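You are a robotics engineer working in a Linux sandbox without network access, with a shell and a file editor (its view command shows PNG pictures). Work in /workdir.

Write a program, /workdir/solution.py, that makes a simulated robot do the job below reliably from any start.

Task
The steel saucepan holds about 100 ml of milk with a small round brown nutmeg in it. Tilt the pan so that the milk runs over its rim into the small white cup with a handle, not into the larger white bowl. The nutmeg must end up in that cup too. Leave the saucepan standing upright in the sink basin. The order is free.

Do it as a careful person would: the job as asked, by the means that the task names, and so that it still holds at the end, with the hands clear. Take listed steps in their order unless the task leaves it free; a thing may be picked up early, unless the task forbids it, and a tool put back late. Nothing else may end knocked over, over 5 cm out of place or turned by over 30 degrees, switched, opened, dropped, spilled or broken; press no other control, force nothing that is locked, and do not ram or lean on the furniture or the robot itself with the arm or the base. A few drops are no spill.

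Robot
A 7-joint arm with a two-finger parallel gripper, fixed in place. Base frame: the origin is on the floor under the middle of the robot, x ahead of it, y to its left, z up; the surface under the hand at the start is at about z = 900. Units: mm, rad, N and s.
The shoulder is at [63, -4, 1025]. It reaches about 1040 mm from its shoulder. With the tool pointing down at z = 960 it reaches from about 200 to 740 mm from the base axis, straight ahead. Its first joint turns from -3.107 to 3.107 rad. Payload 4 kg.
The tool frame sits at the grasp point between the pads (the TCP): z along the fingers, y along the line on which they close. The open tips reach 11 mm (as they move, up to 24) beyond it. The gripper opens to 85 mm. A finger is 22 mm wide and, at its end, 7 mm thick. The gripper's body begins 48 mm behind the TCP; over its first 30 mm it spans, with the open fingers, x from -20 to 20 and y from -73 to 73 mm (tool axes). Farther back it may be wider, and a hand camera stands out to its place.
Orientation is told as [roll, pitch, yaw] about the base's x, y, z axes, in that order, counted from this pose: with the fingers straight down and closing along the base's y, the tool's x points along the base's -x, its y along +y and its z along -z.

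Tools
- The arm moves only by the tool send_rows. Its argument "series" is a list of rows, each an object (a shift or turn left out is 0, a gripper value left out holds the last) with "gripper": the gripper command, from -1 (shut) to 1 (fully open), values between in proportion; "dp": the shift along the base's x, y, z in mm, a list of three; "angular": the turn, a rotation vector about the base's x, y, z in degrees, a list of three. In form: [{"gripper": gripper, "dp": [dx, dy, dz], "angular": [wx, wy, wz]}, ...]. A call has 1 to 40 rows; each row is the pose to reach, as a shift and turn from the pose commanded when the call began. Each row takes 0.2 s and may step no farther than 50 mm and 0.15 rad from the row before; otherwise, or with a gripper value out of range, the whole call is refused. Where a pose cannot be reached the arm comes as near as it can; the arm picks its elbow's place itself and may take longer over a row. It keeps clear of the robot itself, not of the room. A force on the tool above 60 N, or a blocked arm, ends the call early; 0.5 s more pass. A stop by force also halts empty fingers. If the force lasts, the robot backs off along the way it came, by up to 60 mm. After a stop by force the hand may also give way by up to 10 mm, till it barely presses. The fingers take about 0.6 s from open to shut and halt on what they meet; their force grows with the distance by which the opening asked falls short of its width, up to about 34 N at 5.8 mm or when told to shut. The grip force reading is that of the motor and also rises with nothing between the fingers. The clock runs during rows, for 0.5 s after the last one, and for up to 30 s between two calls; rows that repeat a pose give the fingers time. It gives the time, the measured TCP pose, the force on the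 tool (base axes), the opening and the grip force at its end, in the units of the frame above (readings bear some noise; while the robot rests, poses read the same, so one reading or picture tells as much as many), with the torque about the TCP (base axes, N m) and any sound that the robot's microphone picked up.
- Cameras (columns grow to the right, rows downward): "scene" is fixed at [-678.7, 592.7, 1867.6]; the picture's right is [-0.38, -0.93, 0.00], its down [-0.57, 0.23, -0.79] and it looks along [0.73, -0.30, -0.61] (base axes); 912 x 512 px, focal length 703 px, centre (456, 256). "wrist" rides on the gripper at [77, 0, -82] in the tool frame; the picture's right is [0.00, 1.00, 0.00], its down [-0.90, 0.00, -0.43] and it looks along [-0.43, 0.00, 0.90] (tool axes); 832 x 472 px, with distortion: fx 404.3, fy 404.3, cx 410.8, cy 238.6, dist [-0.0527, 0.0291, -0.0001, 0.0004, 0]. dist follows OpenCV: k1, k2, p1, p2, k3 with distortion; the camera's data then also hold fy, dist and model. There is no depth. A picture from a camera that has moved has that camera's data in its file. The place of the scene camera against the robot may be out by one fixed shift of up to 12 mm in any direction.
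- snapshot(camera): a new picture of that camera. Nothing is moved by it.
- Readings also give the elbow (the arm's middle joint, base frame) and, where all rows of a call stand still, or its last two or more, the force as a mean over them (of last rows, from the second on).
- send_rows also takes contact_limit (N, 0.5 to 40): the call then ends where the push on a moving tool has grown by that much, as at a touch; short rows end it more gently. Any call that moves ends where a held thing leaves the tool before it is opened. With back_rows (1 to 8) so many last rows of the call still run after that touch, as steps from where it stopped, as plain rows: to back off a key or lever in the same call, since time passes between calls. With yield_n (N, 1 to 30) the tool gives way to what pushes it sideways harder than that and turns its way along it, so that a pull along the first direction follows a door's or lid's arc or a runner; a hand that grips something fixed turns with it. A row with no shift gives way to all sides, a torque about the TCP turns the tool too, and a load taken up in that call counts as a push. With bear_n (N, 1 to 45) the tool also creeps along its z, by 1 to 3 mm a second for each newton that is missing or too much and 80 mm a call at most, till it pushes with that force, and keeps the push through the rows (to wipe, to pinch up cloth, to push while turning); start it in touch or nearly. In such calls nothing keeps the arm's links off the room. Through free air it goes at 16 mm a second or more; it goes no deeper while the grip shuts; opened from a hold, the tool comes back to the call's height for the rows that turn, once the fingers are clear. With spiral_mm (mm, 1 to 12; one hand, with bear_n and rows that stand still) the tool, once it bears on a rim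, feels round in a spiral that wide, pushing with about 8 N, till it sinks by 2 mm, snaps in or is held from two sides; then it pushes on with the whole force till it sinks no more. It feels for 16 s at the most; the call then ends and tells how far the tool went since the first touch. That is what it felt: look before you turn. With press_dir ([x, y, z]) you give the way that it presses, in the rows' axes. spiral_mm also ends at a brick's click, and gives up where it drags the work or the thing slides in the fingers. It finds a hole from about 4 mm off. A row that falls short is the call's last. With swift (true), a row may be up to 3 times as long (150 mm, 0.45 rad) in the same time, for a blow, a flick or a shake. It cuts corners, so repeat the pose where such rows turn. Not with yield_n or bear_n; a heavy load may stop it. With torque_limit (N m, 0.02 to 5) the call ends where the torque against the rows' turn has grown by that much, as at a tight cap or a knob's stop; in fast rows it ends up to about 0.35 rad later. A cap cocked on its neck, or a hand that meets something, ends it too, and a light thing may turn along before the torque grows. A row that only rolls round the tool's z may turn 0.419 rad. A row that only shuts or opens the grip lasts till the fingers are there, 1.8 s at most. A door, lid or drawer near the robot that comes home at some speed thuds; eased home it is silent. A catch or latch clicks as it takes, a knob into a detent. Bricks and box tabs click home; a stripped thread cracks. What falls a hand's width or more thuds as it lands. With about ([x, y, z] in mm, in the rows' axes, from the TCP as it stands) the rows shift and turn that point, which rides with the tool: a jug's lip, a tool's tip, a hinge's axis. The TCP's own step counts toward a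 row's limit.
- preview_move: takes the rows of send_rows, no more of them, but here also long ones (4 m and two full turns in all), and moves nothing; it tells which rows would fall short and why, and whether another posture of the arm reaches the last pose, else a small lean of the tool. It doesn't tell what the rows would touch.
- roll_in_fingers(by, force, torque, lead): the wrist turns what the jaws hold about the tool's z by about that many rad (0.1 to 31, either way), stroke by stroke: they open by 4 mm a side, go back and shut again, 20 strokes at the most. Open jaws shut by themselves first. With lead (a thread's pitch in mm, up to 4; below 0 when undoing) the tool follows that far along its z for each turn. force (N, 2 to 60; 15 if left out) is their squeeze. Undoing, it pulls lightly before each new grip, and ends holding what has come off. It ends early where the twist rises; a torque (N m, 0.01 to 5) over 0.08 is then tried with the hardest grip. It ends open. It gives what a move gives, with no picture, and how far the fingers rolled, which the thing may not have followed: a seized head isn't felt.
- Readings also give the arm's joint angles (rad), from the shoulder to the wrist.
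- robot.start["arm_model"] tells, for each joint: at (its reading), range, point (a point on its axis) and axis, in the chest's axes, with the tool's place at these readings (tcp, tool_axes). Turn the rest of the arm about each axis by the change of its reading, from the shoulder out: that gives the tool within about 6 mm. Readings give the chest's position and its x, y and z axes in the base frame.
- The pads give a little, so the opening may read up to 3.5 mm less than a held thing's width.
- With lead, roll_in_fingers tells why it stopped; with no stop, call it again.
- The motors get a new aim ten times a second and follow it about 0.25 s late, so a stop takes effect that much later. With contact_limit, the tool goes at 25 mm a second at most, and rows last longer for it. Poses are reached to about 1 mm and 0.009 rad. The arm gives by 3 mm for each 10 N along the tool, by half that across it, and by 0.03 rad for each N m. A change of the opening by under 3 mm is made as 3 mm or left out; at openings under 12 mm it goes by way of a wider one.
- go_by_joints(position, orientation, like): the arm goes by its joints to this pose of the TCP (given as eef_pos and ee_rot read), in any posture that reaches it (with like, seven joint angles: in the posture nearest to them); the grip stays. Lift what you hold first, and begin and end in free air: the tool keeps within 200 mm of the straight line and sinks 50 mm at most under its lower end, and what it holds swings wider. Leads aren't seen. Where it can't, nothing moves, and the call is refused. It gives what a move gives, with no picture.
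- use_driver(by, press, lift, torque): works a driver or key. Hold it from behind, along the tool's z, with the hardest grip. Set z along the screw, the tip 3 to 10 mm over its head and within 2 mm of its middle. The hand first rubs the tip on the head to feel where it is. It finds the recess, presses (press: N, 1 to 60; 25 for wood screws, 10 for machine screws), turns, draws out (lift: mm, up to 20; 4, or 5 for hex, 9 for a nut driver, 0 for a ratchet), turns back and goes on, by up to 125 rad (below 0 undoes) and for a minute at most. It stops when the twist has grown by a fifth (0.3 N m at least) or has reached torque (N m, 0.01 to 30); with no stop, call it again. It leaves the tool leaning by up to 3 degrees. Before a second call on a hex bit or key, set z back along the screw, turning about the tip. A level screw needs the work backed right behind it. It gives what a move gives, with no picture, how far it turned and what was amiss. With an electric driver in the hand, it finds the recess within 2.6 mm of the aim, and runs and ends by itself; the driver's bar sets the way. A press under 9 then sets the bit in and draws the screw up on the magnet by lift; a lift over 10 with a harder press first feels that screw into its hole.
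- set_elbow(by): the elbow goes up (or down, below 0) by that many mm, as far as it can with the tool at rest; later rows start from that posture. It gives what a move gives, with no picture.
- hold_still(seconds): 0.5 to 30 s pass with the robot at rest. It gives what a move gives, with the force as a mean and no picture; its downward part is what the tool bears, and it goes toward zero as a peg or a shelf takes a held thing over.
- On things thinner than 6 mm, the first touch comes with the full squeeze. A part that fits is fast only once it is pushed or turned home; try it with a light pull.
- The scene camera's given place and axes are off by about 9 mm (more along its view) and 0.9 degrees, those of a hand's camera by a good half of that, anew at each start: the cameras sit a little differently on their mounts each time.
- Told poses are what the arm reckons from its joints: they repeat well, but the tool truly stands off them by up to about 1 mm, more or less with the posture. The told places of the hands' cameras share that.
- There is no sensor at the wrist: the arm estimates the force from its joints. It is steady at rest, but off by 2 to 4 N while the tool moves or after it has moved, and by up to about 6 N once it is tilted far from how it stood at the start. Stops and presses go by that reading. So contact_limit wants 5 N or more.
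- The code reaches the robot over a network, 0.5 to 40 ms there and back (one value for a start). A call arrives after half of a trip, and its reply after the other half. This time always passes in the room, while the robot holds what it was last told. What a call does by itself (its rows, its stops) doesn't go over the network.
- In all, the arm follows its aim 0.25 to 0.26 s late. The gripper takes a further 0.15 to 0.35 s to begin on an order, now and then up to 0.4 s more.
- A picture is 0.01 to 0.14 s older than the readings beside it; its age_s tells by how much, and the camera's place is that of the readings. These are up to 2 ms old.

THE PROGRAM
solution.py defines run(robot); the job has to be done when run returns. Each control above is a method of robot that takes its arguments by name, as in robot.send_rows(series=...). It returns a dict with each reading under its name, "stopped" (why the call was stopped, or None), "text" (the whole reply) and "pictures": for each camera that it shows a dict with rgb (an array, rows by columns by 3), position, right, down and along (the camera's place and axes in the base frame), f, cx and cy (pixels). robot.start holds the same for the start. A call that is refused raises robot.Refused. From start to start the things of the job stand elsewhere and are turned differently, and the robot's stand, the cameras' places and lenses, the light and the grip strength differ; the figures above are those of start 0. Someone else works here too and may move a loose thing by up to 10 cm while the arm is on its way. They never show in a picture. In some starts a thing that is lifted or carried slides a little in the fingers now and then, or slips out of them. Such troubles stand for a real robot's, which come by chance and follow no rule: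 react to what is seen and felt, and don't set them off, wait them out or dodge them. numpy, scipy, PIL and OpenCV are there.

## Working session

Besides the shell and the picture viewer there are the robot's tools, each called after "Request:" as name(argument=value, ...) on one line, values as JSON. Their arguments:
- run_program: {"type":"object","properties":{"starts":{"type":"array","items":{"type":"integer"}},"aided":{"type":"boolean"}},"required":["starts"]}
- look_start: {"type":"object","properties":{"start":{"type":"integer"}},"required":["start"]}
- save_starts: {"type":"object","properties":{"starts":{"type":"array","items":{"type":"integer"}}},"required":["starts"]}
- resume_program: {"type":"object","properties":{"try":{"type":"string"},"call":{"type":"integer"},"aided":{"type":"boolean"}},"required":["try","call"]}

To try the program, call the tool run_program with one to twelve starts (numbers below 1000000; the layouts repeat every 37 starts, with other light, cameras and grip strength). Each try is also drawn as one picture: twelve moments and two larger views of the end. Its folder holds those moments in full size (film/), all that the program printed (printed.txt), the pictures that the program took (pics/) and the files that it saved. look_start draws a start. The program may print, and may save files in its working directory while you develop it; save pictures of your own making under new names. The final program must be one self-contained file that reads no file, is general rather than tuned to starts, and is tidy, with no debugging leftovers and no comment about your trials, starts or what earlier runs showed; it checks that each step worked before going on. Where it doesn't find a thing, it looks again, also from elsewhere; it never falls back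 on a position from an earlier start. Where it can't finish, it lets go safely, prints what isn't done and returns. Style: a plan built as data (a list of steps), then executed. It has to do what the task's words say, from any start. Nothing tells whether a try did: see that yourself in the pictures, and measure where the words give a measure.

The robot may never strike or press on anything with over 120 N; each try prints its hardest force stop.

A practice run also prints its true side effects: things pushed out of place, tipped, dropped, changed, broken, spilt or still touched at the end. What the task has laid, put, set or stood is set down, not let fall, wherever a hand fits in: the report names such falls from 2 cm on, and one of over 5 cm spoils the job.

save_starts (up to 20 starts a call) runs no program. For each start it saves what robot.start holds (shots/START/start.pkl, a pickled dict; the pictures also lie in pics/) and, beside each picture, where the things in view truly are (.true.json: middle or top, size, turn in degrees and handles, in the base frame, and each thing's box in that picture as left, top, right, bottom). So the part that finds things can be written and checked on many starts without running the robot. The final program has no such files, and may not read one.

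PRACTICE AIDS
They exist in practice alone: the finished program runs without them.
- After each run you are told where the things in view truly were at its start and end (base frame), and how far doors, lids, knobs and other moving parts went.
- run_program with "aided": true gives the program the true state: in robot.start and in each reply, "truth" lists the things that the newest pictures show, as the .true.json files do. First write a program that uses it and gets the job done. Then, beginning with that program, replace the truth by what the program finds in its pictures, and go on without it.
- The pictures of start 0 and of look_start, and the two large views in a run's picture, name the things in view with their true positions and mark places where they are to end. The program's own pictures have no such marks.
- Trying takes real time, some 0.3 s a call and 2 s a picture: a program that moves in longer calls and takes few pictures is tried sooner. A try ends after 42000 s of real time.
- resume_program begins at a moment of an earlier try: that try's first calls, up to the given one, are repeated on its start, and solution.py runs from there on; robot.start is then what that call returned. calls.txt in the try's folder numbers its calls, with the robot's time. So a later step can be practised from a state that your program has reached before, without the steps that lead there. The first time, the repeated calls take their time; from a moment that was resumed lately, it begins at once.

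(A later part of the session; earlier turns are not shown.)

View /workdir/runs/039_start224/film.png

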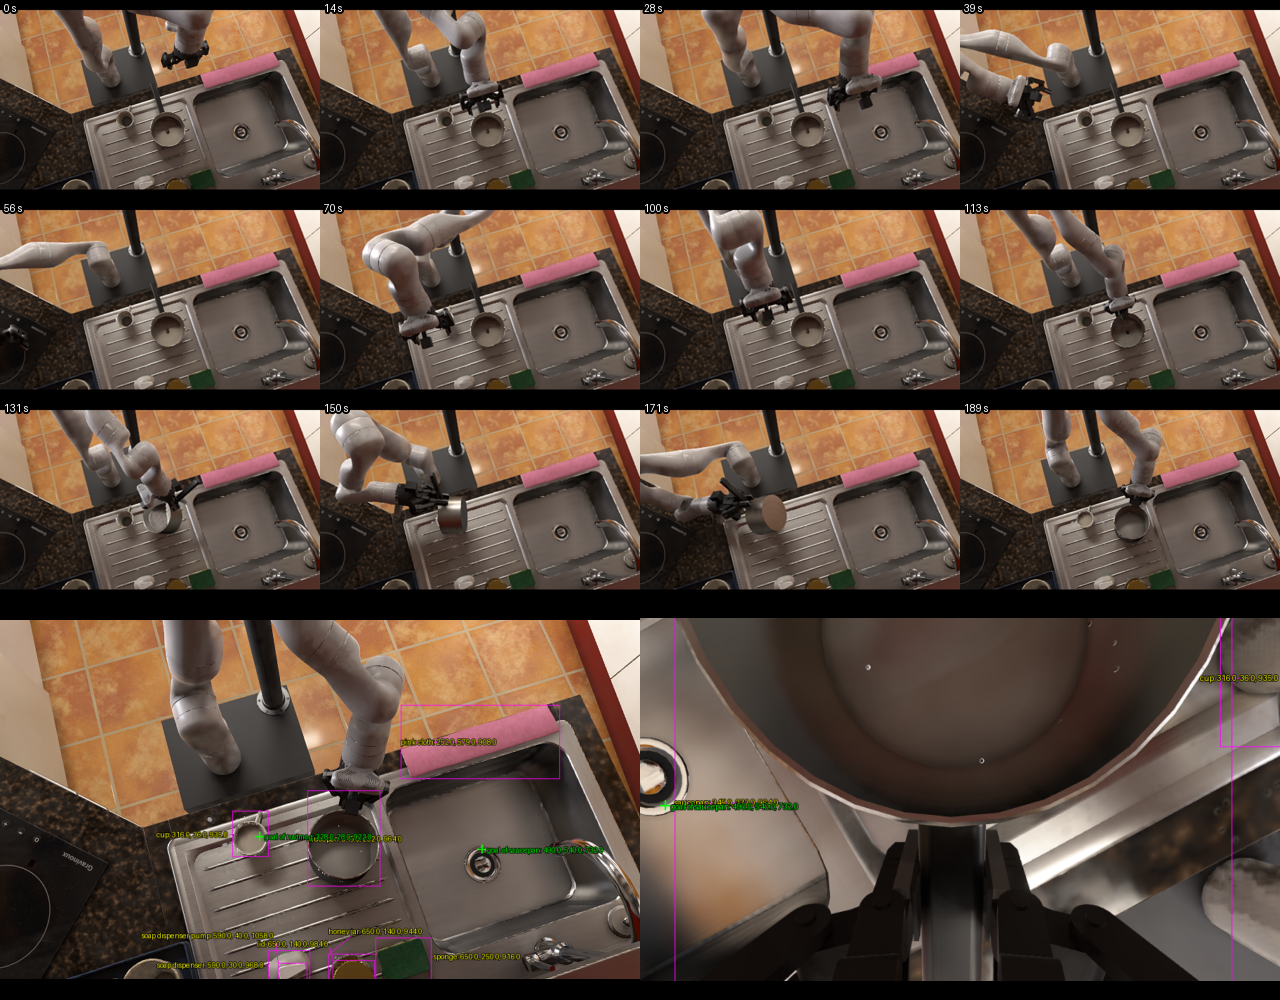

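```bash
cd /workdir && ls && cat solution.py && wc dev/main.py && cat dev/main.py
```

```text
dev
pics
runs
shots
solution.py
start0
def run(robot):
    s = robot.start
    print({k: s[k] for k in ('time','eef_pos','ee_rot','joint angles','elbow','ft_force','gripper_width','stopped') if k in s})
    print(s.get('text','')[:900])
    print(s.get('arm_model'))
  943  5366 44286 dev/main.py
"""Pour the milk and the nutmeg from the saucepan into the cup, then stand the pan in the sink.

Things are found by matching their outlines to the edges in the hand camera's pictures. The pan is
held at the root of its handle, with the fingertips against its wall. Its rim is watched while it is
held, so that the lip stays over the cup even if the pan slides in the fingers.

Lengths are in mm and angles in degrees. The pan's frame lies at the middle of its rim, with x
pointing away from the handle and z up.
"""
from collections import namedtuple

import cv2
import numpy as np
from scipy.optimize import minimize
from scipy.spatial import cKDTree
from scipy.spatial.transform import Rotation

X, Y, Z = np.eye(3)

# The things.
COUNTER = 900.0
PAN_RADIUS, PAN_HEIGHT = 70.0, 80.0
HANDLE_END, HANDLE_WIDTH, HANDLE_DROP = 210.0, 22.0, 12.0
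CUP_RADIUS, CUP_HEIGHT, CUP_REACH = 35.3, 71.0, 66.0
NUTMEG_RADIUS = 9.0
SINK_SIZE, SINK_DEPTH = (376.0, 436.0), 168.0
DRAIN = np.array([28.0, 0.0, -SINK_DEPTH])

# The robot.
SHOULDER = np.array([60.0, 0.0, 1025.0])
UPPER_ARM, FOREARM, HAND = 421.0, 314.0, 310.0
TOOL_DOWN = np.diag([-1.0, 1.0, -1.0])
CAMERA, CAMERA_SLANT = np.array([77.0, 0.0, -82.0]), 25.5
READY_POSTURE = [-0.2, 0.0, 0.0, 1.6, 0.0, 1.3, 0.0]
FIRST_JOINT_STOP = 3.0
FULLY_OPEN = 85.0
MOST_ROWS = 40

# The way of working.
SURVEY_HEIGHT = COUNTER + 430
STATIONS = [(400, 70), (340, -90), (420, 290), (520, -60), (520, 160), (400, -250)]
CARRY_HEIGHT = COUNTER + PAN_HEIGHT + 42
CUP_DISTANCE = PAN_RADIUS + CUP_REACH + 12
LOW_TILT, AIMING_TILT, BALANCE_TILT, DRAINING_TILT, FULL_TILT = 40.0, 50.0, 70.0, 95.0, 121.0
MOST_SLIDE, MOST_PITCH = 10.0, 16.0
MOST_OVERLAP = 5.0
SETBACKS = 7

# Blur in pixels for searching and for measuring, and the least match that counts as seen.
ROUGH, SHARP = 1.8, 1.0
SEEN = 0.45


class Trouble(Exception):
    """A step did not work."""


def require(condition, complaint):
    if not condition:
        raise Trouble(complaint)


# ---------------------------------------------------------------------------------------- geometry

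def turn(axis, degrees):
    return Rotation.from_rotvec(np.radians(degrees) * np.asarray(axis)).as_matrix()


def pose(position=(0, 0, 0), rotation=np.eye(3)):
    frame = np.eye(4)
    frame[:3, :3], frame[:3, 3] = rotation, position
    return frame


def upright(position, yaw):
    return pose(position, turn(Z, yaw))


def at_height(frame, height):
    return pose((*frame[:2, 3], height), frame[:3, :3])


def apply(frame, points):
    return np.asarray(points) @ frame[:3, :3].T + frame[:3, 3]


def heading(degrees):
    angle = np.radians(degrees)
    return np.stack([np.cos(angle), np.sin(angle), np.zeros_like(angle)], -1)


def bearing(vector):
    return np.degrees(np.arctan2(vector[1], vector[0]))


def tilt_of(frame):
    return np.degrees(np.arccos(np.clip(frame[2, 2], -1, 1)))


def apart(points, place):
    """Distance on the level."""
    return np.linalg.norm((np.asarray(points) - place)[..., :2], axis=-1)


def grid(*axes):
    return np.stack(np.meshgrid(*axes, indexing='ij'), -1).reshape(-1, len(axes)).astype(float)


def around(reach, step):
    return np.arange(-(reach // step), reach // step + 1) * step


def ring(radius, count=64):
    return heading(np.arange(count) * 360 / count) * radius


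def gap(a, b):
    """Distance and angle between two poses."""
    spin = Rotation.from_matrix(b[:3, :3] @ a[:3, :3].T)
    return np.linalg.norm(b[:3, 3] - a[:3, 3]), np.degrees(spin.magnitude())


def blend(a, b, share):
    spin = Rotation.from_matrix(b[:3, :3] @ a[:3, :3].T).as_rotvec()
    return pose(a[:3, 3] + share * (b[:3, 3] - a[:3, 3]),
                Rotation.from_rotvec(share * spin).as_matrix() @ a[:3, :3])


def timed(waypoints, speed, spin):
    """Poses 0.2 s apart along the waypoints, easing in and out; speed and spin are per second."""
    legs = [max(d / speed, a / spin, 1e-6) for d, a in map(gap, waypoints, waypoints[1:])]
    marks = np.r_[0, np.cumsum(legs)]
    count = int(np.ceil(marks[-1] / 0.2)) + 2
    pace = np.minimum(np.minimum(np.arange(1, count + 1), np.arange(count, 0, -1)), 3)
    places = np.interp(np.cumsum(pace) / pace.sum() * marks[-1], marks, np.arange(len(marks)))
    starts = np.minimum(places.astype(int), len(legs) - 1)
    return [blend(waypoints[i], waypoints[i + 1], s - i) for i, s in zip(starts, places)]


def leaning(degrees):
    """Tool orientation with the camera in front and the fingertips leaning forward."""
    return turn(Y, -degrees) @ turn(Z, 180) @ TOOL_DOWN


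def eye_at(place, ahead=0.0):
    """Tool pose that puts the camera at a place, looking down or by some degrees ahead."""
    rotation = leaning(CAMERA_SLANT + ahead)
    return pose(np.asarray(place) - rotation @ CAMERA, rotation)


READY = eye_at((*STATIONS[0], SURVEY_HEIGHT))

# Tool poses in the pan's frame: holding it, and looking at it.
GRIP = pose((-83.7, 0, -19), leaning(20))
HOVER = eye_at((-40, 0, 250), ahead=5)


def slid_pans(slides):
    """Rotations and places of a pan slid by (forward, sideways, up, pitch, roll, yaw) in the pads."""
    pads = np.array([GRIP[0, 3], 0, -HANDLE_DROP])
    rotations = Rotation.from_rotvec(slides[..., [4, 3, 5]], degrees=True).as_matrix()
    return rotations, pads - rotations @ pads + slides[..., :3]


# Tilt, and the lip's place behind and above the middle of the cup's rim. Up to LOW_TILT the pan stays
# just over the counter, so that a slip cannot go far. The lip reaches well over the cup for the milk,
# which clings to the wall, and then draws back for the nutmeg, which leaves it with some speed.
LIP_PATH = np.array([(0, 78, 28), (20, 76, 23), (LOW_TILT, 75, 10), (45, 38, 39), (AIMING_TILT, 0, 48), (55, -3, 42),
                     (60, -4, 35), (65, -4, 28), (70, -4, 22), (80, -4, 12), (DRAINING_TILT, 3, 8), (100, 20, 8)])


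def pouring(cup, way, lip, tilt):
    """Pan pose at a tilt. It pours toward the bearing `way`, over its rim at its own bearing `lip`."""
    behind, above = (np.interp(tilt, LIP_PATH[:, 0], column) for column in LIP_PATH.T[1:])
    rotation = turn(np.cross(Z, heading(way)), tilt) @ turn(Z, way - lip)
    return pose(cup - behind * heading(way) + above * Z - rotation @ heading(lip) * PAN_RADIUS, rotation)


def pouring_path(cup, way, lip, first, last, step=2.5):
    return [pouring(cup, way, lip, tilt) for tilt in np.linspace(first, last, int(abs(last - first) / step) + 1)]


# ------------------------------------------------------------------------------------------ vision

def basin_edge():
    rays = ring(1.0)
    rounded = (np.abs(2 * rays[:, :2] / SINK_SIZE) ** 14).sum(1) ** (-1 / 14)
    return rays * rounded[:, None]


# Outlines, each a set of curves about the middle of the thing's rim.
PAN_RIM = np.array([ring(PAN_RADIUS - 3), ring(PAN_RADIUS)])
CUP_RIM = np.array([ring(CUP_RADIUS - 2.8), ring(CUP_RADIUS)])
BASIN = np.array([basin_edge(), ring(32) + DRAIN, ring(44) + DRAIN])
NEAR_ARC = heading(np.linspace(60, 300, 97))
HELD_RIM = np.array([NEAR_ARC * (PAN_RADIUS - inset) for inset in (3, 0.9, 0)])
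HELD_FLOOR = np.array([NEAR_ARC * (PAN_RADIUS - 7) - (PAN_HEIGHT - 3) * Z])


def sample(image, pixels):
    """Image values at pixel places given as (..., n, 2)."""
    rows = pixels.reshape(-1, *pixels.shape[-2:]).astype(np.float32)
    return cv2.remap(image, rows, None, cv2.INTER_LINEAR).reshape(*pixels.shape[:-1], *image.shape[2:])


class View:
    """A picture of the hand camera; `offset` is the error of the camera's mount in tool axes."""

    def __init__(self, picture, tool, offset):
        self.rgb, self.tool = picture['rgb'], tool
        self.axes = np.array([picture['right'], picture['down'], picture['along']], float)
        self.place = np.asarray(picture['position'], float) + tool[:3, :3] @ offset
        self.focal = np.array([picture['f'], picture.get('fy', picture['f'])])
        self.centre = np.array([picture['cx'], picture['cy']])
        self.dist = np.asarray(picture.get('dist', np.zeros(5)), float)
        self.tone = np.sqrt(self.rgb.astype(np.float32) + 8)
        self.edges = {blur: self.edge_tensor(blur) for blur in (ROUGH, SHARP)}

    def edge_tensor(self, blur):
        smooth = cv2.GaussianBlur(self.tone, (0, 0), blur)
        gx, gy = (cv2.Sobel(smooth, cv2.CV_32F, *order, scale=blur / 8) for order in ((1, 0), (0, 1)))
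        return np.dstack([(gx * gx).sum(2), (gx * gy).sum(2), (gy * gy).sum(2)])

    def project(self, points):
        local = (np.asarray(points) - self.place) @ self.axes.T
        flat = local[..., :2] / np.maximum(local[..., 2:], 1.0)
        r2 = np.minimum((flat ** 2).sum(-1, keepdims=True), 4.0)
        return flat * (1 + self.dist[0] * r2 + self.dist[1] * r2 ** 2) * self.focal + self.centre

    def rays(self):
        """Directions through every second pixel, as an image."""
        rows, columns = (np.arange(0, n, 2) for n in self.rgb.shape[:2])
        pixels = grid(rows, columns)[:, None, ::-1]
        flat = cv2.undistortPoints((pixels - self.centre) / self.focal, np.eye(3), self.dist)[:, 0]
        return (np.c_[flat, np.ones(len(flat))] @ self.axes).reshape(len(rows), len(columns), 3)

    def shows(self, pixels, border=2):
        rows, columns = self.rgb.shape[:2]
        return ((pixels > border) & (pixels < (columns - 1 - border, rows - 1 - border))).all(-1)

    def colours(self, points):
        return sample(cv2.GaussianBlur(self.rgb, (0, 0), 1.5), self.project(points)) + 12.0

    def match(self, outlines, blur):
        """How well outlines (..., curves, points, 3) run along edges of the picture, from 0 to 1."""
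        pixels = self.project(outlines)
        tangent = np.gradient(pixels, axis=-2)
        tx, ty = np.moveaxis(tangent / (np.linalg.norm(tangent, axis=-1, keepdims=True) + 1e-9), -1, 0)
        xx, xy, yy = np.moveaxis(sample(self.edges[blur], pixels), -1, 0)
        along = np.maximum(xx * tx * tx + 2 * xy * tx * ty + yy * ty * ty, 0)
        contrast = np.maximum(np.sqrt(np.maximum(xx + yy - along, 0)) - np.sqrt(along), 0)
        shown = self.shows(pixels)
        support = (shown * contrast / (contrast + 0.25)).mean(-1) / np.maximum(shown.mean(-1), 0.6)
        return support.mean(-1)


def best_fits(score, guesses, count, spacing):
    """Search the guesses roughly, then polish the best few; gives their values, best first.

    score(values, blur) rates rows of values. What all the guesses agree on is left as it is.
    """
    rough = np.concatenate([score(part, ROUGH) for part in np.array_split(guesses, len(guesses) // 2000 + 1)])
    free = np.eye(guesses.shape[1])[np.ptp(guesses, axis=0) > 0]
    options = dict(initial_simplex=np.vstack([np.zeros(len(free)), 0.8 * np.eye(len(free))]),
                   xatol=0.05, fatol=1e-3)
    fits = []
    for _ in range(count):
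        start = guesses[rough.argmax()]
        rough[np.abs(guesses - start).max(1) < spacing] = -1
        fit = minimize(lambda shift: -score((start + shift @ free)[None], SHARP)[0], np.zeros(len(free)),
                       method='Nelder-Mead', options=options)
        fits.append((fit.fun, start + fit.x @ free))
    return [values for _, values in sorted(fits, key=lambda fit: fit[0])]


def fit_outline(views, outline, guesses, count=1):
    """Places among the guesses where the outline fits all the views, best first."""
    def score(places, blur):
        curves = outline[:, ::2] if blur == ROUGH else outline
        return np.mean([view.match(places[:, None, None] + curves, blur) for view in views], 0)
    return best_fits(score, guesses, count, spacing=25)


def locate(views, outline, guess, reach, rise=0):
    """The outline's place near a guess, or None unless every view shows it there."""
    step = 1.5 if reach < 20 else 2.0
    place, = fit_outline(views, outline, guess + grid(around(reach, step), around(reach, step), around(rise, 3)))
    shown = min(view.match(place + outline, SHARP) for view in views) > SEEN
    return place if shown and abs(place[2] - guess[2]) < rise + 5 else None


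def sightings(views, outline, height, rise):
    """Places at this height, give or take `rise`, where every view shows the outline."""
    guesses = grid(np.arange(150, 800, 3), np.arange(-500, 850, 3), [height])
    guesses = guesses[np.all([view.shows(view.project(guesses)) for view in views], 0)]
    places = (locate(views, outline, rough, 12, rise) for rough in fit_outline(views, outline, guesses, 3))
    return (place for place in places if place is not None)


def pan_at(view, place):
    """Pose of the pan whose rim lies at the place, or None if no handle stands out from it."""
    yaws = np.arange(-180, 180, 0.5)
    middle = place - 7 * Z - np.arange(PAN_RADIUS + 10, 170, 3)[:, None] * heading(yaws)[:, None]
    half = heading(yaws + 90)[:, None] * HANDLE_WIDTH / 2
    scores = np.minimum(*(view.match((middle + side)[:, None], SHARP) for side in (half, -half)))
    return upright(place, yaws[scores.argmax()]) if scores.max() > 0.38 else None


def is_white(view, cup):
    colour = np.median(view.colours(cup + ring(CUP_RADIUS - 1.5)), 0)
    return colour.min() > 0.55 * colour.max() and colour.mean() > 0.7 * np.median(view.rgb)


def holds_milk(view, cup):
    """From above, an empty cup's floor lies in shadow, while milk is as bright as the rim."""
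    middle, rim = view.colours(cup + np.array([ring(8) - 30 * Z, ring(CUP_RADIUS - 1.5)]))
    return np.median(middle) > 0.65 * np.median(rim)


def darkness(view, spots):
    """How much darker the picture is at each spot than on each of the sides round it."""
    cores, skirts = (spots[:, None] + ring(radius, 16) for radius in (5, 13))
    darker = np.log(view.colours(skirts) / view.colours(cores))[..., 2]
    return darker * view.shows(view.project(skirts)).all(1, keepdims=True)


def holds_nutmeg(view, pan, drain):
    """Whether a small dark ball lies in the pan, leaving out where the drain may show."""
    spots = grid(around(58, 1.5), around(58, 1.5), [NUTMEG_RADIUS + 2 - PAN_HEIGHT])
    spots = apply(pan, spots[apart(spots, 0) < 58])
    return (np.quantile(darkness(view, spots[apart(spots, drain) > 55]), 0.25, axis=1) > 0.48).any()


def nutmeg_astray(before, after, cup):
    """Whether a small dark ball has come to lie near the cup between two views from one place."""
    spots = cup + grid(around(200, 2.5), around(200, 2.5), [NUTMEG_RADIUS - CUP_HEIGHT])
    at_rim = spots + (after.place - spots) * (cup[2] - spots[0, 2]) / (after.place[2] - spots[0, 2])
    in_the_open = (apart(spots, cup) > CUP_RADIUS - 5) & (apart(at_rim, cup) > CUP_RADIUS + 2)
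    spots = spots[in_the_open & before.shows(before.project(spots), border=30)]
    darkened = darkness(after, spots) - np.maximum(darkness(before, spots), 0)
< truncated lines 354-654 >
...          slide = measure_slide(view, self.slide)
            if slide is not None:
                self.slide, self.in_sight = slide, True
                return view
        raise Trouble('the rim of the held pan is not seen')

    def check_hold(self):
        """A pan that has slid to the fingertips hangs loosely, so it has to be taken anew."""
        view = self.watch_pan()
        forward, _, up, pitch = self.slide[:4]
        require(max(forward, -up) < MOST_SLIDE and pitch < MOST_PITCH, 'the pan has slid far in the fingers')
        return view

    def carry(self, pans, speed=80, spin=25, **touch):
        return self.arm.follow([pan @ self.grip for pan in pans], speed, spin, **touch)

    def carry_to(self, goal):
        room = self.room()
        route = plan_route(self.held_pan, goal, self.grip, room)
        needed = np.minimum(margins(route[0], self.grip, room), 2) - 2
        require((least_margins(route, self.grip, room) >= needed).all(), 'there is no room to carry the pan')
        self.carry(route[1:])
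        self.arm.raise_elbow()

    def tilt_to(self, tilt, spin):
        self.carry(pouring_path(self.cup, *self.aim, tilt_of(self.held_pan), tilt)[:-1]
                   + [pouring(self.cup, *self.aim, tilt)], speed=70, spin=spin)
        self.arm.raise_elbow()

    def lower_pan(self, place):
        """Lower the pan from over the place till it stands, and let go."""
        self.carry([pose(20 * Z) @ place])
        for _ in range(3):
            touched = self.carry([pose(-15 * Z) @ place], speed=10, contact_limit=6)
            if touched and self.held_pan[2, 3] < place[2, 3] + 8:
                break
        require(touched and self.held_pan[2, 3] < place[2, 3] + 40, 'the pan did not come to rest')
        self.pan = place
        self.arm.release()

    def lower_as_it_hangs(self):
        """Any turn might empty a pan whose tilt is not known, so it is only drawn off the cup and lowered."""
        if self.aim is not None and tilt_of(self.held_pan) > LOW_TILT + 5:
            self.arm.follow([pose(-PAN_RADIUS * heading(self.aim[0])) @ self.arm.tool], speed=40)
        touched = self.arm.follow([pose(-250 * Z) @ self.arm.tool], speed=25, contact_limit=6)
        require(touched, 'the pan did not come to rest')
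        self.arm.release()

    def spare_wrist(self):
        """Make up for only a part of a large pitch; the pan levels itself as it lands."""
        self.slide[3] = min(self.slide[3], MOST_PITCH / 2)

    def withdraw(self):
        """Take the empty hand up, and out from under a tap."""
        tool = self.arm.tool
        if tool[2, 3] < COUNTER + 200:
            raised = at_height(tool, max(tool[2, 3] + 30, COUNTER + 70))
            back = -70 * heading(bearing(tool[:3, 3])) if apart(tool[:3, 3], SHOULDER) > 350 else np.zeros(3)
            self.arm.follow([raised, at_height(pose(back) @ tool, COUNTER + 230)], speed=100)
        self.arm.open_to(FULLY_OPEN)

    def let_go(self):
        """Stand a held pan where it was taken from, and clear the hand."""
        if self.arm.holding and not self.in_sight:
            self.lower_as_it_hangs()
        elif self.arm.holding:
            if self.aim is not None and tilt_of(self.held_pan) > 20:
                self.tilt_to(0, spin=20)
            self.spare_wrist()
            if apart(self.held_pan[:3, 3], self.pan[:3, 3]) > 20:
                self.carry_to(at_height(self.pan, CARRY_HEIGHT))
            self.lower_pan(self.pan)
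        self.withdraw()

    def get_ready(self):
        self.withdraw()
        self.arm.swing_to(READY)

    def find_pan(self):
        for place, _ in self.search(PAN_RIM, COUNTER + PAN_HEIGHT, rise=21):
            for yaw in (0, -45, 45):
                view = self.arm.look_from(upright(place, yaw) @ HOVER)
                rim = locate([view], PAN_RIM, place, 18, rise=15)
                if rim is None:
                    break
                pan = pan_at(view, rim)
                if pan is not None:
                    self.pan = at_height(pan, COUNTER + PAN_HEIGHT)
                    self.poured = self.drained and not holds_nutmeg(view, pan, self.sink + DRAIN)
                    return
        raise Trouble('no upright pan is seen on the counter')

    def calibrate(self):
        """Seen from three sides, the pan seems to shift by the error of the camera's mount."""
        equations, seen = [], []
        for yaw in (60, -60, 0):
            view = self.arm.look_from(self.pan @ upright((0, 0, 0), yaw) @ HOVER)
            place = locate([view], PAN_RIM, self.pan[:3, 3], 24, rise=21)
            require(place is not None, 'the pan is not where it was seen')
            equations.append(np.c_[X, Y, -view.tool[:3, :3]])
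            seen.append(place - self.pan[2, 3] * Z)
        equations, seen = np.vstack(equations), np.concatenate(seen)
        solution = np.linalg.lstsq(equations, seen, rcond=None)[0]
        require(np.abs(equations @ solution - seen).max() < 4, 'the views of the pan disagree')
        self.pan[:2, 3] = solution[:2]
        self.arm.camera_offset = self.arm.camera_offset + solution[2:]
        self.calibrated = True

    def find_sink(self):
        for place, _ in self.search(BASIN, COUNTER, rise=15, first=2):
            self.sink = np.r_[place[:2], COUNTER]
            return
        raise Trouble('no sink is seen')

    def find_cup(self):
        for place, view in self.search(CUP_RIM, COUNTER + CUP_HEIGHT, rise=0):
            if is_white(view, place) and apart(place, self.sink) > max(SINK_SIZE) / 2:
                self.cup = locate([self.arm.look_from(eye_at(place + 260 * Z))], CUP_RIM, place, 18)
                if self.cup is not None:
                    return
        raise Trouble('no small white cup is seen')

    def look_round_cup(self):
        """Three views that show all of the counter round the cup, to compare with after the pour."""
        near, far = eye_at((-100, 0, 270), ahead=8), eye_at((100, 0, 270), ahead=-8)
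        self.dry_views = [self.arm.look_from(upright(self.cup, yaw) @ side)
                          for yaw, side in ((60, near), (0, far), (-60, near))]

    def map_clutter(self):
        """Scan beyond the cup, where the hand goes as it pours, and then round the cup."""
        x, y, beyond = max(self.cup[0], self.pan[0, 3]), self.cup[1], np.sign(self.cup[1] - self.pan[1, 3])
        points = np.vstack([self.scan(x, y + 280 * beyond), self.scan(x + 50, y - 20 * beyond)])
        in_pan = apply(np.linalg.inv(self.pan), points)
        on_pan = off_segment(in_pan * (1, 1, 0), 0 * X, -HANDLE_END * X) < HANDLE_WIDTH
        on_pan |= apart(in_pan, 0) < PAN_RADIUS + 15
        on_cup = apart(points, self.cup) < np.where(points[:, 2] < self.cup[2] + 20, CUP_REACH, CUP_RADIUS) + 10
        self.clutter = points[~(on_pan | on_cup)]

    def grip_pan(self):
        """Straddle the handle, bring the fingertips up against the pan's wall, and shut."""
        self.arm.travel(READY)
        self.arm.swing_to(READY)
        self.measure_pan(reach=24)
        self.arm.open_to(48)
        behind, near_rim = self.pan @ pose(-14 * X) @ GRIP, HELD_RIM @ self.pan[:3, :3].T
        for height, manner in ((45, dict(speed=100)), (0, dict(speed=25, contact_limit=10))):
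            touched = self.arm.follow([pose(45 * Z) @ behind, pose(height * Z) @ behind], **manner)
            require(not touched, 'the fingers met something on the way down')
            place = locate([self.arm.look()], near_rim, self.pan[:3, 3], 6, rise=3)
            require(place is not None and apart(place, self.pan[:3, 3]) < 5, 'the pan is not where it was seen')
        self.arm.open_to(HANDLE_WIDTH + 5)
        self.arm.follow([self.pan @ pose(5 * X) @ GRIP], speed=15)
        self.arm.open_to(0)
        require(abs(self.arm.state['gripper_width'] - HANDLE_WIDTH) < 4, 'the handle is not between the fingers')
        self.pan = at_height(self.arm.tool @ np.linalg.inv(GRIP), self.pan[2, 3])
        self.pan = upright(self.pan[:3, 3], bearing(self.pan[:3, 0]))

        # The pan now lies in a known place in the hand, which refines the camera's offset.
        view = self.arm.look()
        guesses = grid(*[around(5, 0.5)] * 3, [0], [0], [0])
        shift = best_fits(lambda slides, blur: held_match(view, slides, HELD_RIM, blur), guesses, 3, spacing=2)[0]
        require(held_match(view, shift[None], HELD_RIM, SHARP)[0] > SEEN and np.abs(shift).max() < 5,
                'the pan does not sit right in the hand')
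        self.arm.camera_offset = self.arm.camera_offset - GRIP[:3, :3].T @ shift[:3]
        self.arm.holding = self.in_sight = True
        self.slide, self.aim = np.zeros(6), None

    def lift_pan(self):
        for height, speed in ((self.pan[2, 3] + 20, 30), (CARRY_HEIGHT, 60)):
            self.carry([at_height(self.pan, height)], speed)
            self.check_hold()

    def check_cup(self):
        for _ in range(3):
            self.carry_to(plan_glance(self.cup, self.held_pan, self.grip, self.room()))
            place = locate([self.check_hold()], CUP_RIM, self.cup, 40)
            require(place is not None, 'the cup is not where it was seen')
            if apart(place, self.cup) < 8:
                self.cup = (self.cup + place) / 2
                return
            self.cup = place
        raise Trouble('the cup does not stay in one place')

    def aim_pan(self):
        """Tilt the pan short of spilling, with its lip over the cup."""
        room = obstacles(self.clutter)
        self.aim = plan_pours(self.cup, self.held_pan, self.grip, room)[0]
        path = pouring_path(self.cup, *self.aim, 0, FULL_TILT, step=10)
        require(least_margins(path, self.grip, room).min() > -MOST_OVERLAP, 'there is no room to pour')
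        self.carry_to(path[0])
        self.check_hold()
        self.tilt_to(LOW_TILT, spin=15)
        self.check_hold()
        for _ in range(4):
            self.tilt_to(AIMING_TILT, spin=6)
            self.check_hold()
            if gap(self.held_pan, pouring(self.cup, *self.aim, AIMING_TILT))[0] < 4:
                return
        raise Trouble('the pan keeps sliding in the fingers')

    def pour_milk(self):
        """Tilt the pan past level in one even move, and let the last of the milk run out."""
        self.tilt_to(DRAINING_TILT, spin=7.5)
        self.arm.call(self.arm.robot.hold_still, seconds=2)
        self.watch_pan()
        require(tilt_of(self.held_pan) > DRAINING_TILT - 12, 'the pan is not tilted far enough to drain')
        self.drained = True

    def pour_nutmeg(self):
        """Past its balance the pan may swing back in the fingers, so it is tilted and watched by turns."""
        room = obstacles(self.clutter)
        for _ in range(14):
            tilt = min(tilt_of(self.held_pan) + 4, FULL_TILT)
            if margins(pouring(self.cup, *self.aim, tilt), self.grip, room).min() < -MOST_OVERLAP:
                break
            self.tilt_to(tilt, spin=5)
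            self.watch_pan()
            if tilt_of(self.held_pan) > FULL_TILT - 3:
                break
        self.tilt_to(0, spin=22)
        view = self.watch_pan()
        require(not holds_nutmeg(view, self.held_pan, self.sink + DRAIN), 'the nutmeg is still in the pan')
        self.poured = True

    def stand_in_sink(self):
        """Pan and handle lie along the basin's length, a little to the front of a tap."""
        yaw = 70 * np.sign(self.sink[1])
        place = upright(self.sink + 62 * heading(yaw) - 20 * X + (PAN_HEIGHT - SINK_DEPTH) * Z, yaw)
        self.check_hold()
        self.carry_to(at_height(place, CARRY_HEIGHT))
        self.watch_pan()
        self.spare_wrist()
        self.lower_pan(place)

    def check_pan(self):
        view = self.measure_pan(reach=30)
        self.poured = not holds_nutmeg(view, self.pan, self.sink + DRAIN)
        require(self.poured, 'the nutmeg is still in the pan')

    def check_milk(self):
        self.withdraw()
        view = self.arm.look_from(eye_at(self.cup + 260 * Z))
        place = locate([view], CUP_RIM, self.cup, 40)
        require(place is not None and holds_milk(view, place), 'no cup with milk is seen')

    def check_nutmeg(self):
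        """The nutmeg sinks in the milk, so it shows only where it has missed the cup."""
        for before in self.dry_views:
            require(not nutmeg_astray(before, self.arm.look_from(before.tool), self.cup), 'it lies beside the cup')


# ---------------------------------------------------------------------------------------- the plan

# After a setback the hand lets go and the plan goes on from the step named by `retry`.
Step = namedtuple('Step', 'name action retry skip', defaults=(None, lambda job: False))

PLAN = [
    Step('get ready', Job.get_ready, 'get ready'),
    Step('find the pan', Job.find_pan, 'get ready'),
    Step('calibrate the camera', Job.calibrate, 'get ready', skip=lambda job: job.calibrated),
    Step('find the sink', Job.find_sink, 'find the sink', skip=lambda job: job.sink is not None),
    Step('find the cup', Job.find_cup, 'find the cup', skip=lambda job: job.poured),
    Step('look round the cup', Job.look_round_cup, 'get ready', skip=lambda job: job.drained),
    Step('map the things near the cup', Job.map_clutter, 'get ready', skip=lambda job: job.poured),
    Step('grip the pan', Job.grip_pan, 'get ready'),
    Step('lift the pan', Job.lift_pan, 'get ready'),
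    Step('check the place of the cup', Job.check_cup, 'get ready', skip=lambda job: job.poured),
    Step('bring the lip over the cup', Job.aim_pan, 'get ready', skip=lambda job: job.poured),
    Step('pour the milk', Job.pour_milk, 'get ready', skip=lambda job: job.poured),
    Step('pour the nutmeg', Job.pour_nutmeg, 'get ready', skip=lambda job: job.poured),
    Step('stand the pan in the sink', Job.stand_in_sink, 'get ready'),
    Step('see the pan upright and empty', Job.check_pan),
    Step('see the milk in the cup', Job.check_milk),
    Step('make sure of the nutmeg', Job.check_nutmeg),
]


def back_off(job):
    for _ in range(3):
        try:
            return job.let_go()
        except Trouble as trouble:
            print(f'Could not let go: {trouble}.')


def run(robot):
    job, names = Job(robot), [step.name for step in PLAN]
    index, setbacks = 0, 0
    while index < len(PLAN):
        step = PLAN[index]
        try:
            if not step.skip(job):
                step.action(job)
            index += 1
        except Trouble as trouble:
            print(f'Could not {step.name}: {trouble}.')
            setbacks += 1
            back_off(job)
            if step.retry is None or setbacks > SETBACKS or job.arm.holding:
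                print('Not done:', ', '.join(later.name for later in PLAN[index:] if not later.skip(job)))
                return
            index = names.index(step.retry)
    print('Done: the milk and the nutmeg are poured, and the pan stands in the sink.')
```

```bash
cd /workdir && sed -n 350,660p dev/main.py
```

```text
def measure_slide(view, before):
    """How the pan has slid in the fingers, or None if its rim is not seen.

    Of slides that fit alike, the likelier wins: a small change, square to the pads, and downhill.
    """
    downhill = np.array([0, 0, -1, tilt_of(view.tool @ np.linalg.inv(GRIP)) < BALANCE_TILT, 0, 0])

    def score(slides, blur):
        change = (((slides - before) / (5, 0.5, 4, 10, 0.7, 1)) ** 2).sum(1)
        askew = ((slides[:, [1, 4, 5]] / (0.5, 0.7, 1)) ** 2).sum(1)
        uphill = (np.maximum(np.minimum(before * downhill, 0) - slides * downhill - 0.5, 0) ** 2).sum(1)
        return (held_match(view, slides, HELD_RIM, blur) + 0.4 * held_match(view, slides, HELD_FLOOR, ROUGH)
                - 0.015 * np.log1p(change) - 0.002 * askew - 0.005 * uphill)

    guesses = grid(np.arange(-4, 41), [0], np.arange(-27, 6, 1.5), np.arange(-16, 37, 2), [0], [0])
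    braced = (np.abs(guesses[:, 0] - 0.3 * np.maximum(guesses[:, 3], 0)) < 9) & (guesses[:, 2] > -22)
    for part in (guesses[braced], guesses[~braced]):
        slide = best_fits(score, np.vstack([part, before + 0.1]), 5, spacing=3)[0]
        if held_match(view, slide[None], HELD_RIM, SHARP)[0] > SEEN:
            return slide
    return None


def standing_things(views):
    """Points on what stands on the counter, by stereo between the first view and the others."""
    def mean(image):
        return cv2.blur(image, (7, 7))

    def laid_out(index, points):
        image = sample(greys[index], views[index].project(points))
        return image, mean(image), mean(image * image) - mean(image) ** 2

    greys = [cv2.GaussianBlur(view.tone.mean(2), (0, 0), 1.0) for view in views]
    eye, rays = views[0].place, views[0].rays()
    rays /= -rays[..., 2:]
    a, a_mean, a_spread = laid_out(0, eye + 100 * rays)
    heights, likeness = np.arange(COUNTER - 20, COUNTER + 230, 4), []
    for height in heights:
        others = (laid_out(index, eye + (eye[2] - height) * rays) for index in range(1, len(views)))
        pairs = [2 * (mean(a * b) - a_mean * b_mean) / (a_spread + b_spread + 0.1 * (a_mean - b_mean) ** 2 + 0.01)
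                 for b, b_mean, b_spread in others]
        likeness.append(np.sort(pairs, 0)[1:].mean(0))
    best, height = np.max(likeness, 0), heights[np.argmax(likeness, 0)]
    rival = np.where(np.abs(heights[:, None, None] - height) > 16, likeness, -1).max(0)
    points = eye + (eye[2] - height)[..., None] * rays
    shown = [view.shows(view.project(points), border=12) for view in views]
    sure = shown[0] & (np.sum(shown, 0) >= len(views) - 1) & (best > 0.65) & (best > rival + 0.1)
    points = points[sure & (height > COUNTER + 18)]
    for radius, fewest in ((8, 14), (20, 30)):
        points = points[cKDTree(points).query_ball_point(points, radius, return_length=True) >= fewest]
    return points


# ---------------------------------------------------------------------------------------- planning

# Balls (x, y, z, radius) that stand for the pan in its frame and for the hand in the tool's frame.
PAN_BALLS = np.array([(x, y, -depth, 0) for depth in np.linspace(0, PAN_HEIGHT, 5) for x, y, _ in ring(PAN_RADIUS, 32)]
                     + [(-x, 0, -HANDLE_DROP, 12) for x in (120, 160, HANDLE_END - 5)])
HAND_BALLS = np.array([(0, 0, -z, 52) for z in np.linspace(80, HAND, 6)] + [(62, y, -108, 32) for y in (-25, 25)])


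def obstacles(tops):
    """Search tree of the columns that reach from these points down to the counter."""
    columns = np.vstack([tops - depth * Z for depth in range(0, 230, 8)] + [SHOULDER - 400 * Z])
    kept = columns[columns[:, 2] > COUNTER]
    return cKDTree(kept[np.unique(np.round(kept / 6), axis=0, return_index=True)[1]])


def elbows(wrist, swivels):
    """Elbow places for a wrist place, swivelled by these angles from the highest one."""
    span = np.linalg.norm(wrist - SHOULDER)
    line = (wrist - SHOULDER) / span
    along = (span ** 2 + UPPER_ARM ** 2 - FOREARM ** 2) / (2 * span)
    side = np.cross(line, Z) / np.linalg.norm(line[:2])
    outward = heading(np.asarray(swivels)) @ np.array([np.cross(side, line), side, line])
    return SHOULDER + along * line + np.sqrt(max(UPPER_ARM ** 2 - along ** 2, 0)) * outward


def off_segment(points, a, b):
    share = np.clip((points - a) @ (b - a) / ((b - a) @ (b - a)), 0, 1)
    return np.linalg.norm(points - a - share[:, None] * (b - a), axis=1)


def off_pan(points, pan):
    """Distances from the pan's body, below zero inside it."""
    local = (points - pan[:3, 3]) @ pan[:3, :3]
    out = np.array([apart(local, 0) - PAN_RADIUS, np.abs(local[:, 2] + PAN_HEIGHT / 2) - PAN_HEIGHT / 2])
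    return np.hypot(*np.maximum(out, 0)) + np.minimum(out.max(0), 0)


def margins(pan, grip, room):
    """Room to spare at a pan pose: in reach, in the wrist's bend, to the arm, to things, to the counter."""
    tool = pan @ grip
    wrist = apply(tool, -HAND * Z)
    span = np.linalg.norm(wrist - SHOULDER)
    joints = elbows(wrist, (0, -20, 20, -40, 40))
    bend = np.degrees(np.arccos(np.clip(((wrist - joints) @ tool[:3, 2]).max() / FOREARM, -1, 1)))
    body, hand = apply(pan, PAN_BALLS[:, :3]), apply(tool, HAND_BALLS[:, :3])
    to_arm = [off_segment(body, SHOULDER - 300 * Z, SHOULDER) - 50, np.linalg.norm(body - SHOULDER, axis=1) - 68]
    for elbow in joints[:3]:
        to_arm += [off_segment(body, SHOULDER, elbow) - 48, off_segment(body, elbow, wrist) - 45]
    to_things = np.r_[off_pan(room.data, pan), room.query(hand, distance_upper_bound=100)[0] - HAND_BALLS[:, 3]]
    return np.array([min(span - 245, 730 - span), 3 * (117 - bend), (to_arm - PAN_BALLS[:, 3]).min(),
                     to_things.min(), (hand[:, 2] - HAND_BALLS[:, 3]).min() - COUNTER])


def least_margins(pans, grip, room):
    return np.min([margins(pan, grip, room) for pan in pans], 0)


def tightness(pans, grip, room):
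    """Near zero where every margin at every pose is ample; it grows steeply as they shrink."""
    return 3000 * np.exp(-least_margins(pans, grip, room) / 5).sum()


def plan_route(start, goal, grip, room):
    """Upright pan poses from start to goal, by way of the bend that leaves the most room."""
    first, last = (np.r_[frame[:3, 3], bearing(frame[:3, 0])] for frame in (start, goal))
    options = []
    for x, y, share in grid(around(120, 40), around(120, 40), np.linspace(0, 1, 5)):
        bend = (first + last) / 2 + (x, y, 0, (share - 0.5) * (last - first)[3])
        length = apart(first, bend) + apart(last, bend) + 20 * abs(share - 0.5)
        options.append((0.3 * length, np.vstack([np.linspace(first, bend, 10), np.linspace(bend, last, 10)[1:]])))
    best_cost, best = np.inf, None
    for effort, rows in sorted(options, key=lambda option: option[0]):
        if effort < best_cost:
            route = [upright(row[:3], row[3]) for row in rows]
            cost = effort + tightness(route[2:-2], grip, room)
            if cost < best_cost:
                best_cost, best = cost, route
    return best


def plan_glance(cup, pan, grip, room):
    """Pose of the held pan from which the camera sees the cup past its side."""
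    def cost(glance):
        way_there = [blend(pan, glance, share) for share in np.linspace(0.2, 1, 5)]
        return tightness(way_there, grip, room) + np.dot(gap(pan, glance), (0.5, 1))
    return min((at_height(upright(cup + CUP_DISTANCE * heading(yaw + side), yaw), CARRY_HEIGHT)
                for yaw in around(60, 10) for side in (-55, 55)), key=cost)


def plan_pours(cup, pan, grip, room):
    """Pairs of (way, lip) for pouring from the pan's side of the cup, the roomiest first."""
    def cost(choice):
        poses = [pouring(cup, *choice, tilt) for tilt in (0, 20, 40, 50, 60, 70, 80, 95, 100, FULL_TILT)]
        return tightness(poses, grip, room) + 0.5 * abs(choice[0] - choice[1])
    choices = grid(bearing(cup - pan[:3, 3]) + around(60, 5), around(60, 15))
    return sorted((choice for choice in choices if abs(choice[0] - choice[1]) < 112), key=cost)


# ----------------------------------------------------------------------------------------- the arm

class Arm:
    """Moves given as tool poses, with a check after each call."""

    def __init__(self, robot):
        self.robot, self.state = robot, robot.start
        self.opening, self.holding, self.camera_offset = 1.0, False, np.zeros(3)

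    @property
    def tool(self):
        return pose(self.state['eef_pos'], Rotation.from_euler('xyz', self.state['ee_rot']).as_matrix() @ TOOL_DOWN)

    def call(self, control, **arguments):
        try:
            self.state = control(**arguments)
        except self.robot.Refused as refusal:
            raise Trouble(f'the robot refused a move ({refusal})') from refusal
        stopped = self.state['stopped']
        if self.holding and (self.state['gripper_width'] < HANDLE_WIDTH / 2 or 'left the tool' in (stopped or '')):
            self.holding = False
            raise Trouble('the pan slipped out of the fingers')
        require(not stopped or 'contact_limit' in arguments, stopped)
        return bool(stopped)

    def rows(self, poses):
        base = self.tool
        return [{'gripper': self.opening, 'dp': (frame[:3, 3] - base[:3, 3]).tolist(),
                 'angular': Rotation.from_matrix(frame[:3, :3] @ base[:3, :3].T).as_rotvec(degrees=True).tolist()}
                for frame in poses]

    def follow(self, waypoints, speed=180, spin=35, **touch):
        """Go along the waypoints; with contact_limit, tells whether a touch ended the move."""
        poses = timed([self.tool, *waypoints], speed, spin)
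        for first in range(0, len(poses), MOST_ROWS):
            part = poses[first:first + MOST_ROWS]
            if self.call(self.robot.send_rows, series=self.rows(part), **touch):
                return True
            distance, angle = gap(self.tool, part[-1])
            require(distance < 8 and angle < 4, 'a pose was out of reach')
        return False

    def travel(self, goal, may_unwind=True):
        """Take the empty hand up, across and down. On the way the first joint may wind round to its stop."""
        height = max(self.tool[2, 3], goal[2, 3])
        try:
            self.follow([at_height(self.tool, height), at_height(goal, height), goal])
        except Trouble:
            if not may_unwind or abs(self.state['joint angles'][0]) < FIRST_JOINT_STOP:
                raise
            self.swing_to(READY)
            self.travel(goal, may_unwind=False)
        self.raise_elbow()

    def swing_to(self, goal):
        orientation = Rotation.from_matrix(goal[:3, :3] @ TOOL_DOWN).as_euler('xyz')
        self.call(self.robot.go_by_joints, position=goal[:3, 3].tolist(), orientation=orientation.tolist(),
                  like=READY_POSTURE)

    def raise_elbow(self):
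        """Left to itself, the elbow drifts down toward the counter."""
        sag = elbows(apply(self.tool, -HAND * Z), [0])[0, 2] - self.state['elbow'][2]
        if sag > 50:
            self.call(self.robot.set_elbow, by=float(sag - 10))

    def open_to(self, width):
        self.opening = 2 * width / FULLY_OPEN - 1
        self.call(self.robot.send_rows, series=[{'gripper': self.opening}] * 2)

    def release(self):
        self.holding = False
        self.open_to(55)
        self.follow([self.tool @ pose(-50 * Z)], speed=60)
        self.open_to(FULLY_OPEN)

    def look(self):
        return View(self.robot.snapshot(camera='wrist')['pictures']['wrist'], self.tool, self.camera_offset)

    def look_from(self, goal):
        self.travel(goal)
        return self.look()


# ----------------------------------------------------------------------------------------- the job

class Job:
    """What is known so far, and the steps of the plan."""

    def __init__(self, robot):
        self.arm = Arm(robot)
        self.pan = None              # pose in which the pan stands, or stood when it was taken
        self.cup = self.sink = None  # middles of their rims
        self.clutter = None          # points on the other things near the cup
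        self.dry_views = []          # round the cup, before the pour
        self.slide = np.zeros(6)     # of the pan in the fingers
        self.aim = None              # (way, lip) of the pour
        self.calibrated = self.in_sight = self.drained = self.poured = False

    @property
    def grip(self):
        rotation, place = slid_pans(self.slide)
        return np.linalg.inv(pose(place, rotation)) @ GRIP

    @property
    def held_pan(self):
        return self.arm.tool @ np.linalg.inv(self.grip)

    def room(self):
        """Obstacles for carrying the pan: the clutter and the cup, with room for the cup's handle."""
        return obstacles(np.vstack([self.clutter, self.cup + ring(CUP_REACH - 15)]))

    def search(self, outline, height, rise, first=0):
        """Go round the stations and give each place where the outline shows, with a view of it."""
        for station in STATIONS[first:] + STATIONS[:first]:
            views = [self.arm.look_from(eye_at((*np.add(station, shift), SURVEY_HEIGHT))) for shift in (25, -25)]
            for place in sightings(views, outline, height, rise):
                yield place, views[-1]

    def measure_pan(self, reach):
        """Look at the pan from over its handle, and once more if that points elsewhere than was thought."""
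        for _ in range(3):
            view = self.arm.look_from(self.pan @ HOVER)
            place = locate([view], PAN_RIM, self.pan[:3, 3], reach)
            pan = None if place is None else pan_at(view, place)
            require(pan is not None, 'the pan is not where it was seen')
            before, self.pan = self.pan, pan
            if gap(before, pan)[1] < 10:
                return view
        raise Trouble('the views of the handle disagree')

    def scan(self, x, y):
        shifts = [*(50 * heading(np.array([245, 335, 20, 110]))), 0]
        views = [self.arm.look_from(eye_at(np.array([x, y, SURVEY_HEIGHT]) + shift)) for shift in shifts]
        return standing_things(views[::-1])

    def watch_pan(self):
        self.in_sight = False
        require(abs(self.arm.state['gripper_width'] - HANDLE_WIDTH) < 3, 'the handle has turned in the fingers')
        for _ in range(2):
            view = self.arm.look()
            slide = measure_slide(view, self.slide)
            if slide is not None:
                self.slide, self.in_sight = slide, True
                return view
        raise Trouble('the rim of the held pan is not seen')

    def check_hold(self):
        """A pan that has slid to the fingertips hangs loosely, so it has to be taken anew."""
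        view = self.watch_pan()
        forward, _, up, pitch = self.slide[:4]
        require(max(forward, -up) < MOST_SLIDE and pitch < MOST_PITCH, 'the pan has slid far in the fingers')
        return view

    def carry(self, pans, speed=80, spin=25, **touch):
        return self.arm.follow([pan @ self.grip for pan in pans], speed, spin, **touch)

    def carry_to(self, goal):
        room = self.room()
        route = plan_route(self.held_pan, goal, self.grip, room)
        needed = np.minimum(margins(route[0], self.grip, room), 2) - 2
```

```bash
cd /workdir && ls runs | tail -20; ls runs/039_start224; cat runs/039_start224/printed.txt; tail -30 runs/039_start224/calls.txt
```

```text
035_start217
035_start218
035_start219
035_start220
035_start221
036_start213
037_start216
038_start212
039_start222
039_start223
039_start224
039_start225
039_start226
039_start227
039_start228
039_start229
039_start230
039_start231
039_start232
039_start233
calls.txt
film
film.png
pics
printed.txt
solution.py
Could not stand the pan in the sink: the pan has slid far in the fingers.
Could not let go: a pose was out of reach.
Could not let go: a pose was out of reach.
Could not let go: a pose was out of reach.
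Not done: stand the pan in the sink, see the pan upright and empty, see the milk in the cup, make sure of the nutmeg
81 142.2 s send_rows
82 144.8 s hold_still
83 144.8 s snapshot
84 147.8 s send_rows
85 147.8 s snapshot
86 150.2 s send_rows
87 150.2 s snapshot
88 152.7 s send_rows
89 152.8 s snapshot
90 155.2 s send_rows
91 155.2 s snapshot
92 158.1 s send_rows
93 158.1 s snapshot
94 160.5 s send_rows
95 160.5 s snapshot
96 163.6 s send_rows
97 163.6 s snapshot
98 166.0 s send_rows
99 166.1 s snapshot
100 168.5 s send_rows
101 168.5 s snapshot
102 170.9 s send_rows
103 171.0 s snapshot
104 179.8 s send_rows
105 182.6 s set_elbow
106 182.7 s snapshot
107 183.2 s snapshot
108 187.4 s send_rows
109 188.3 s send_rows
110 189.1 s send_rows
```

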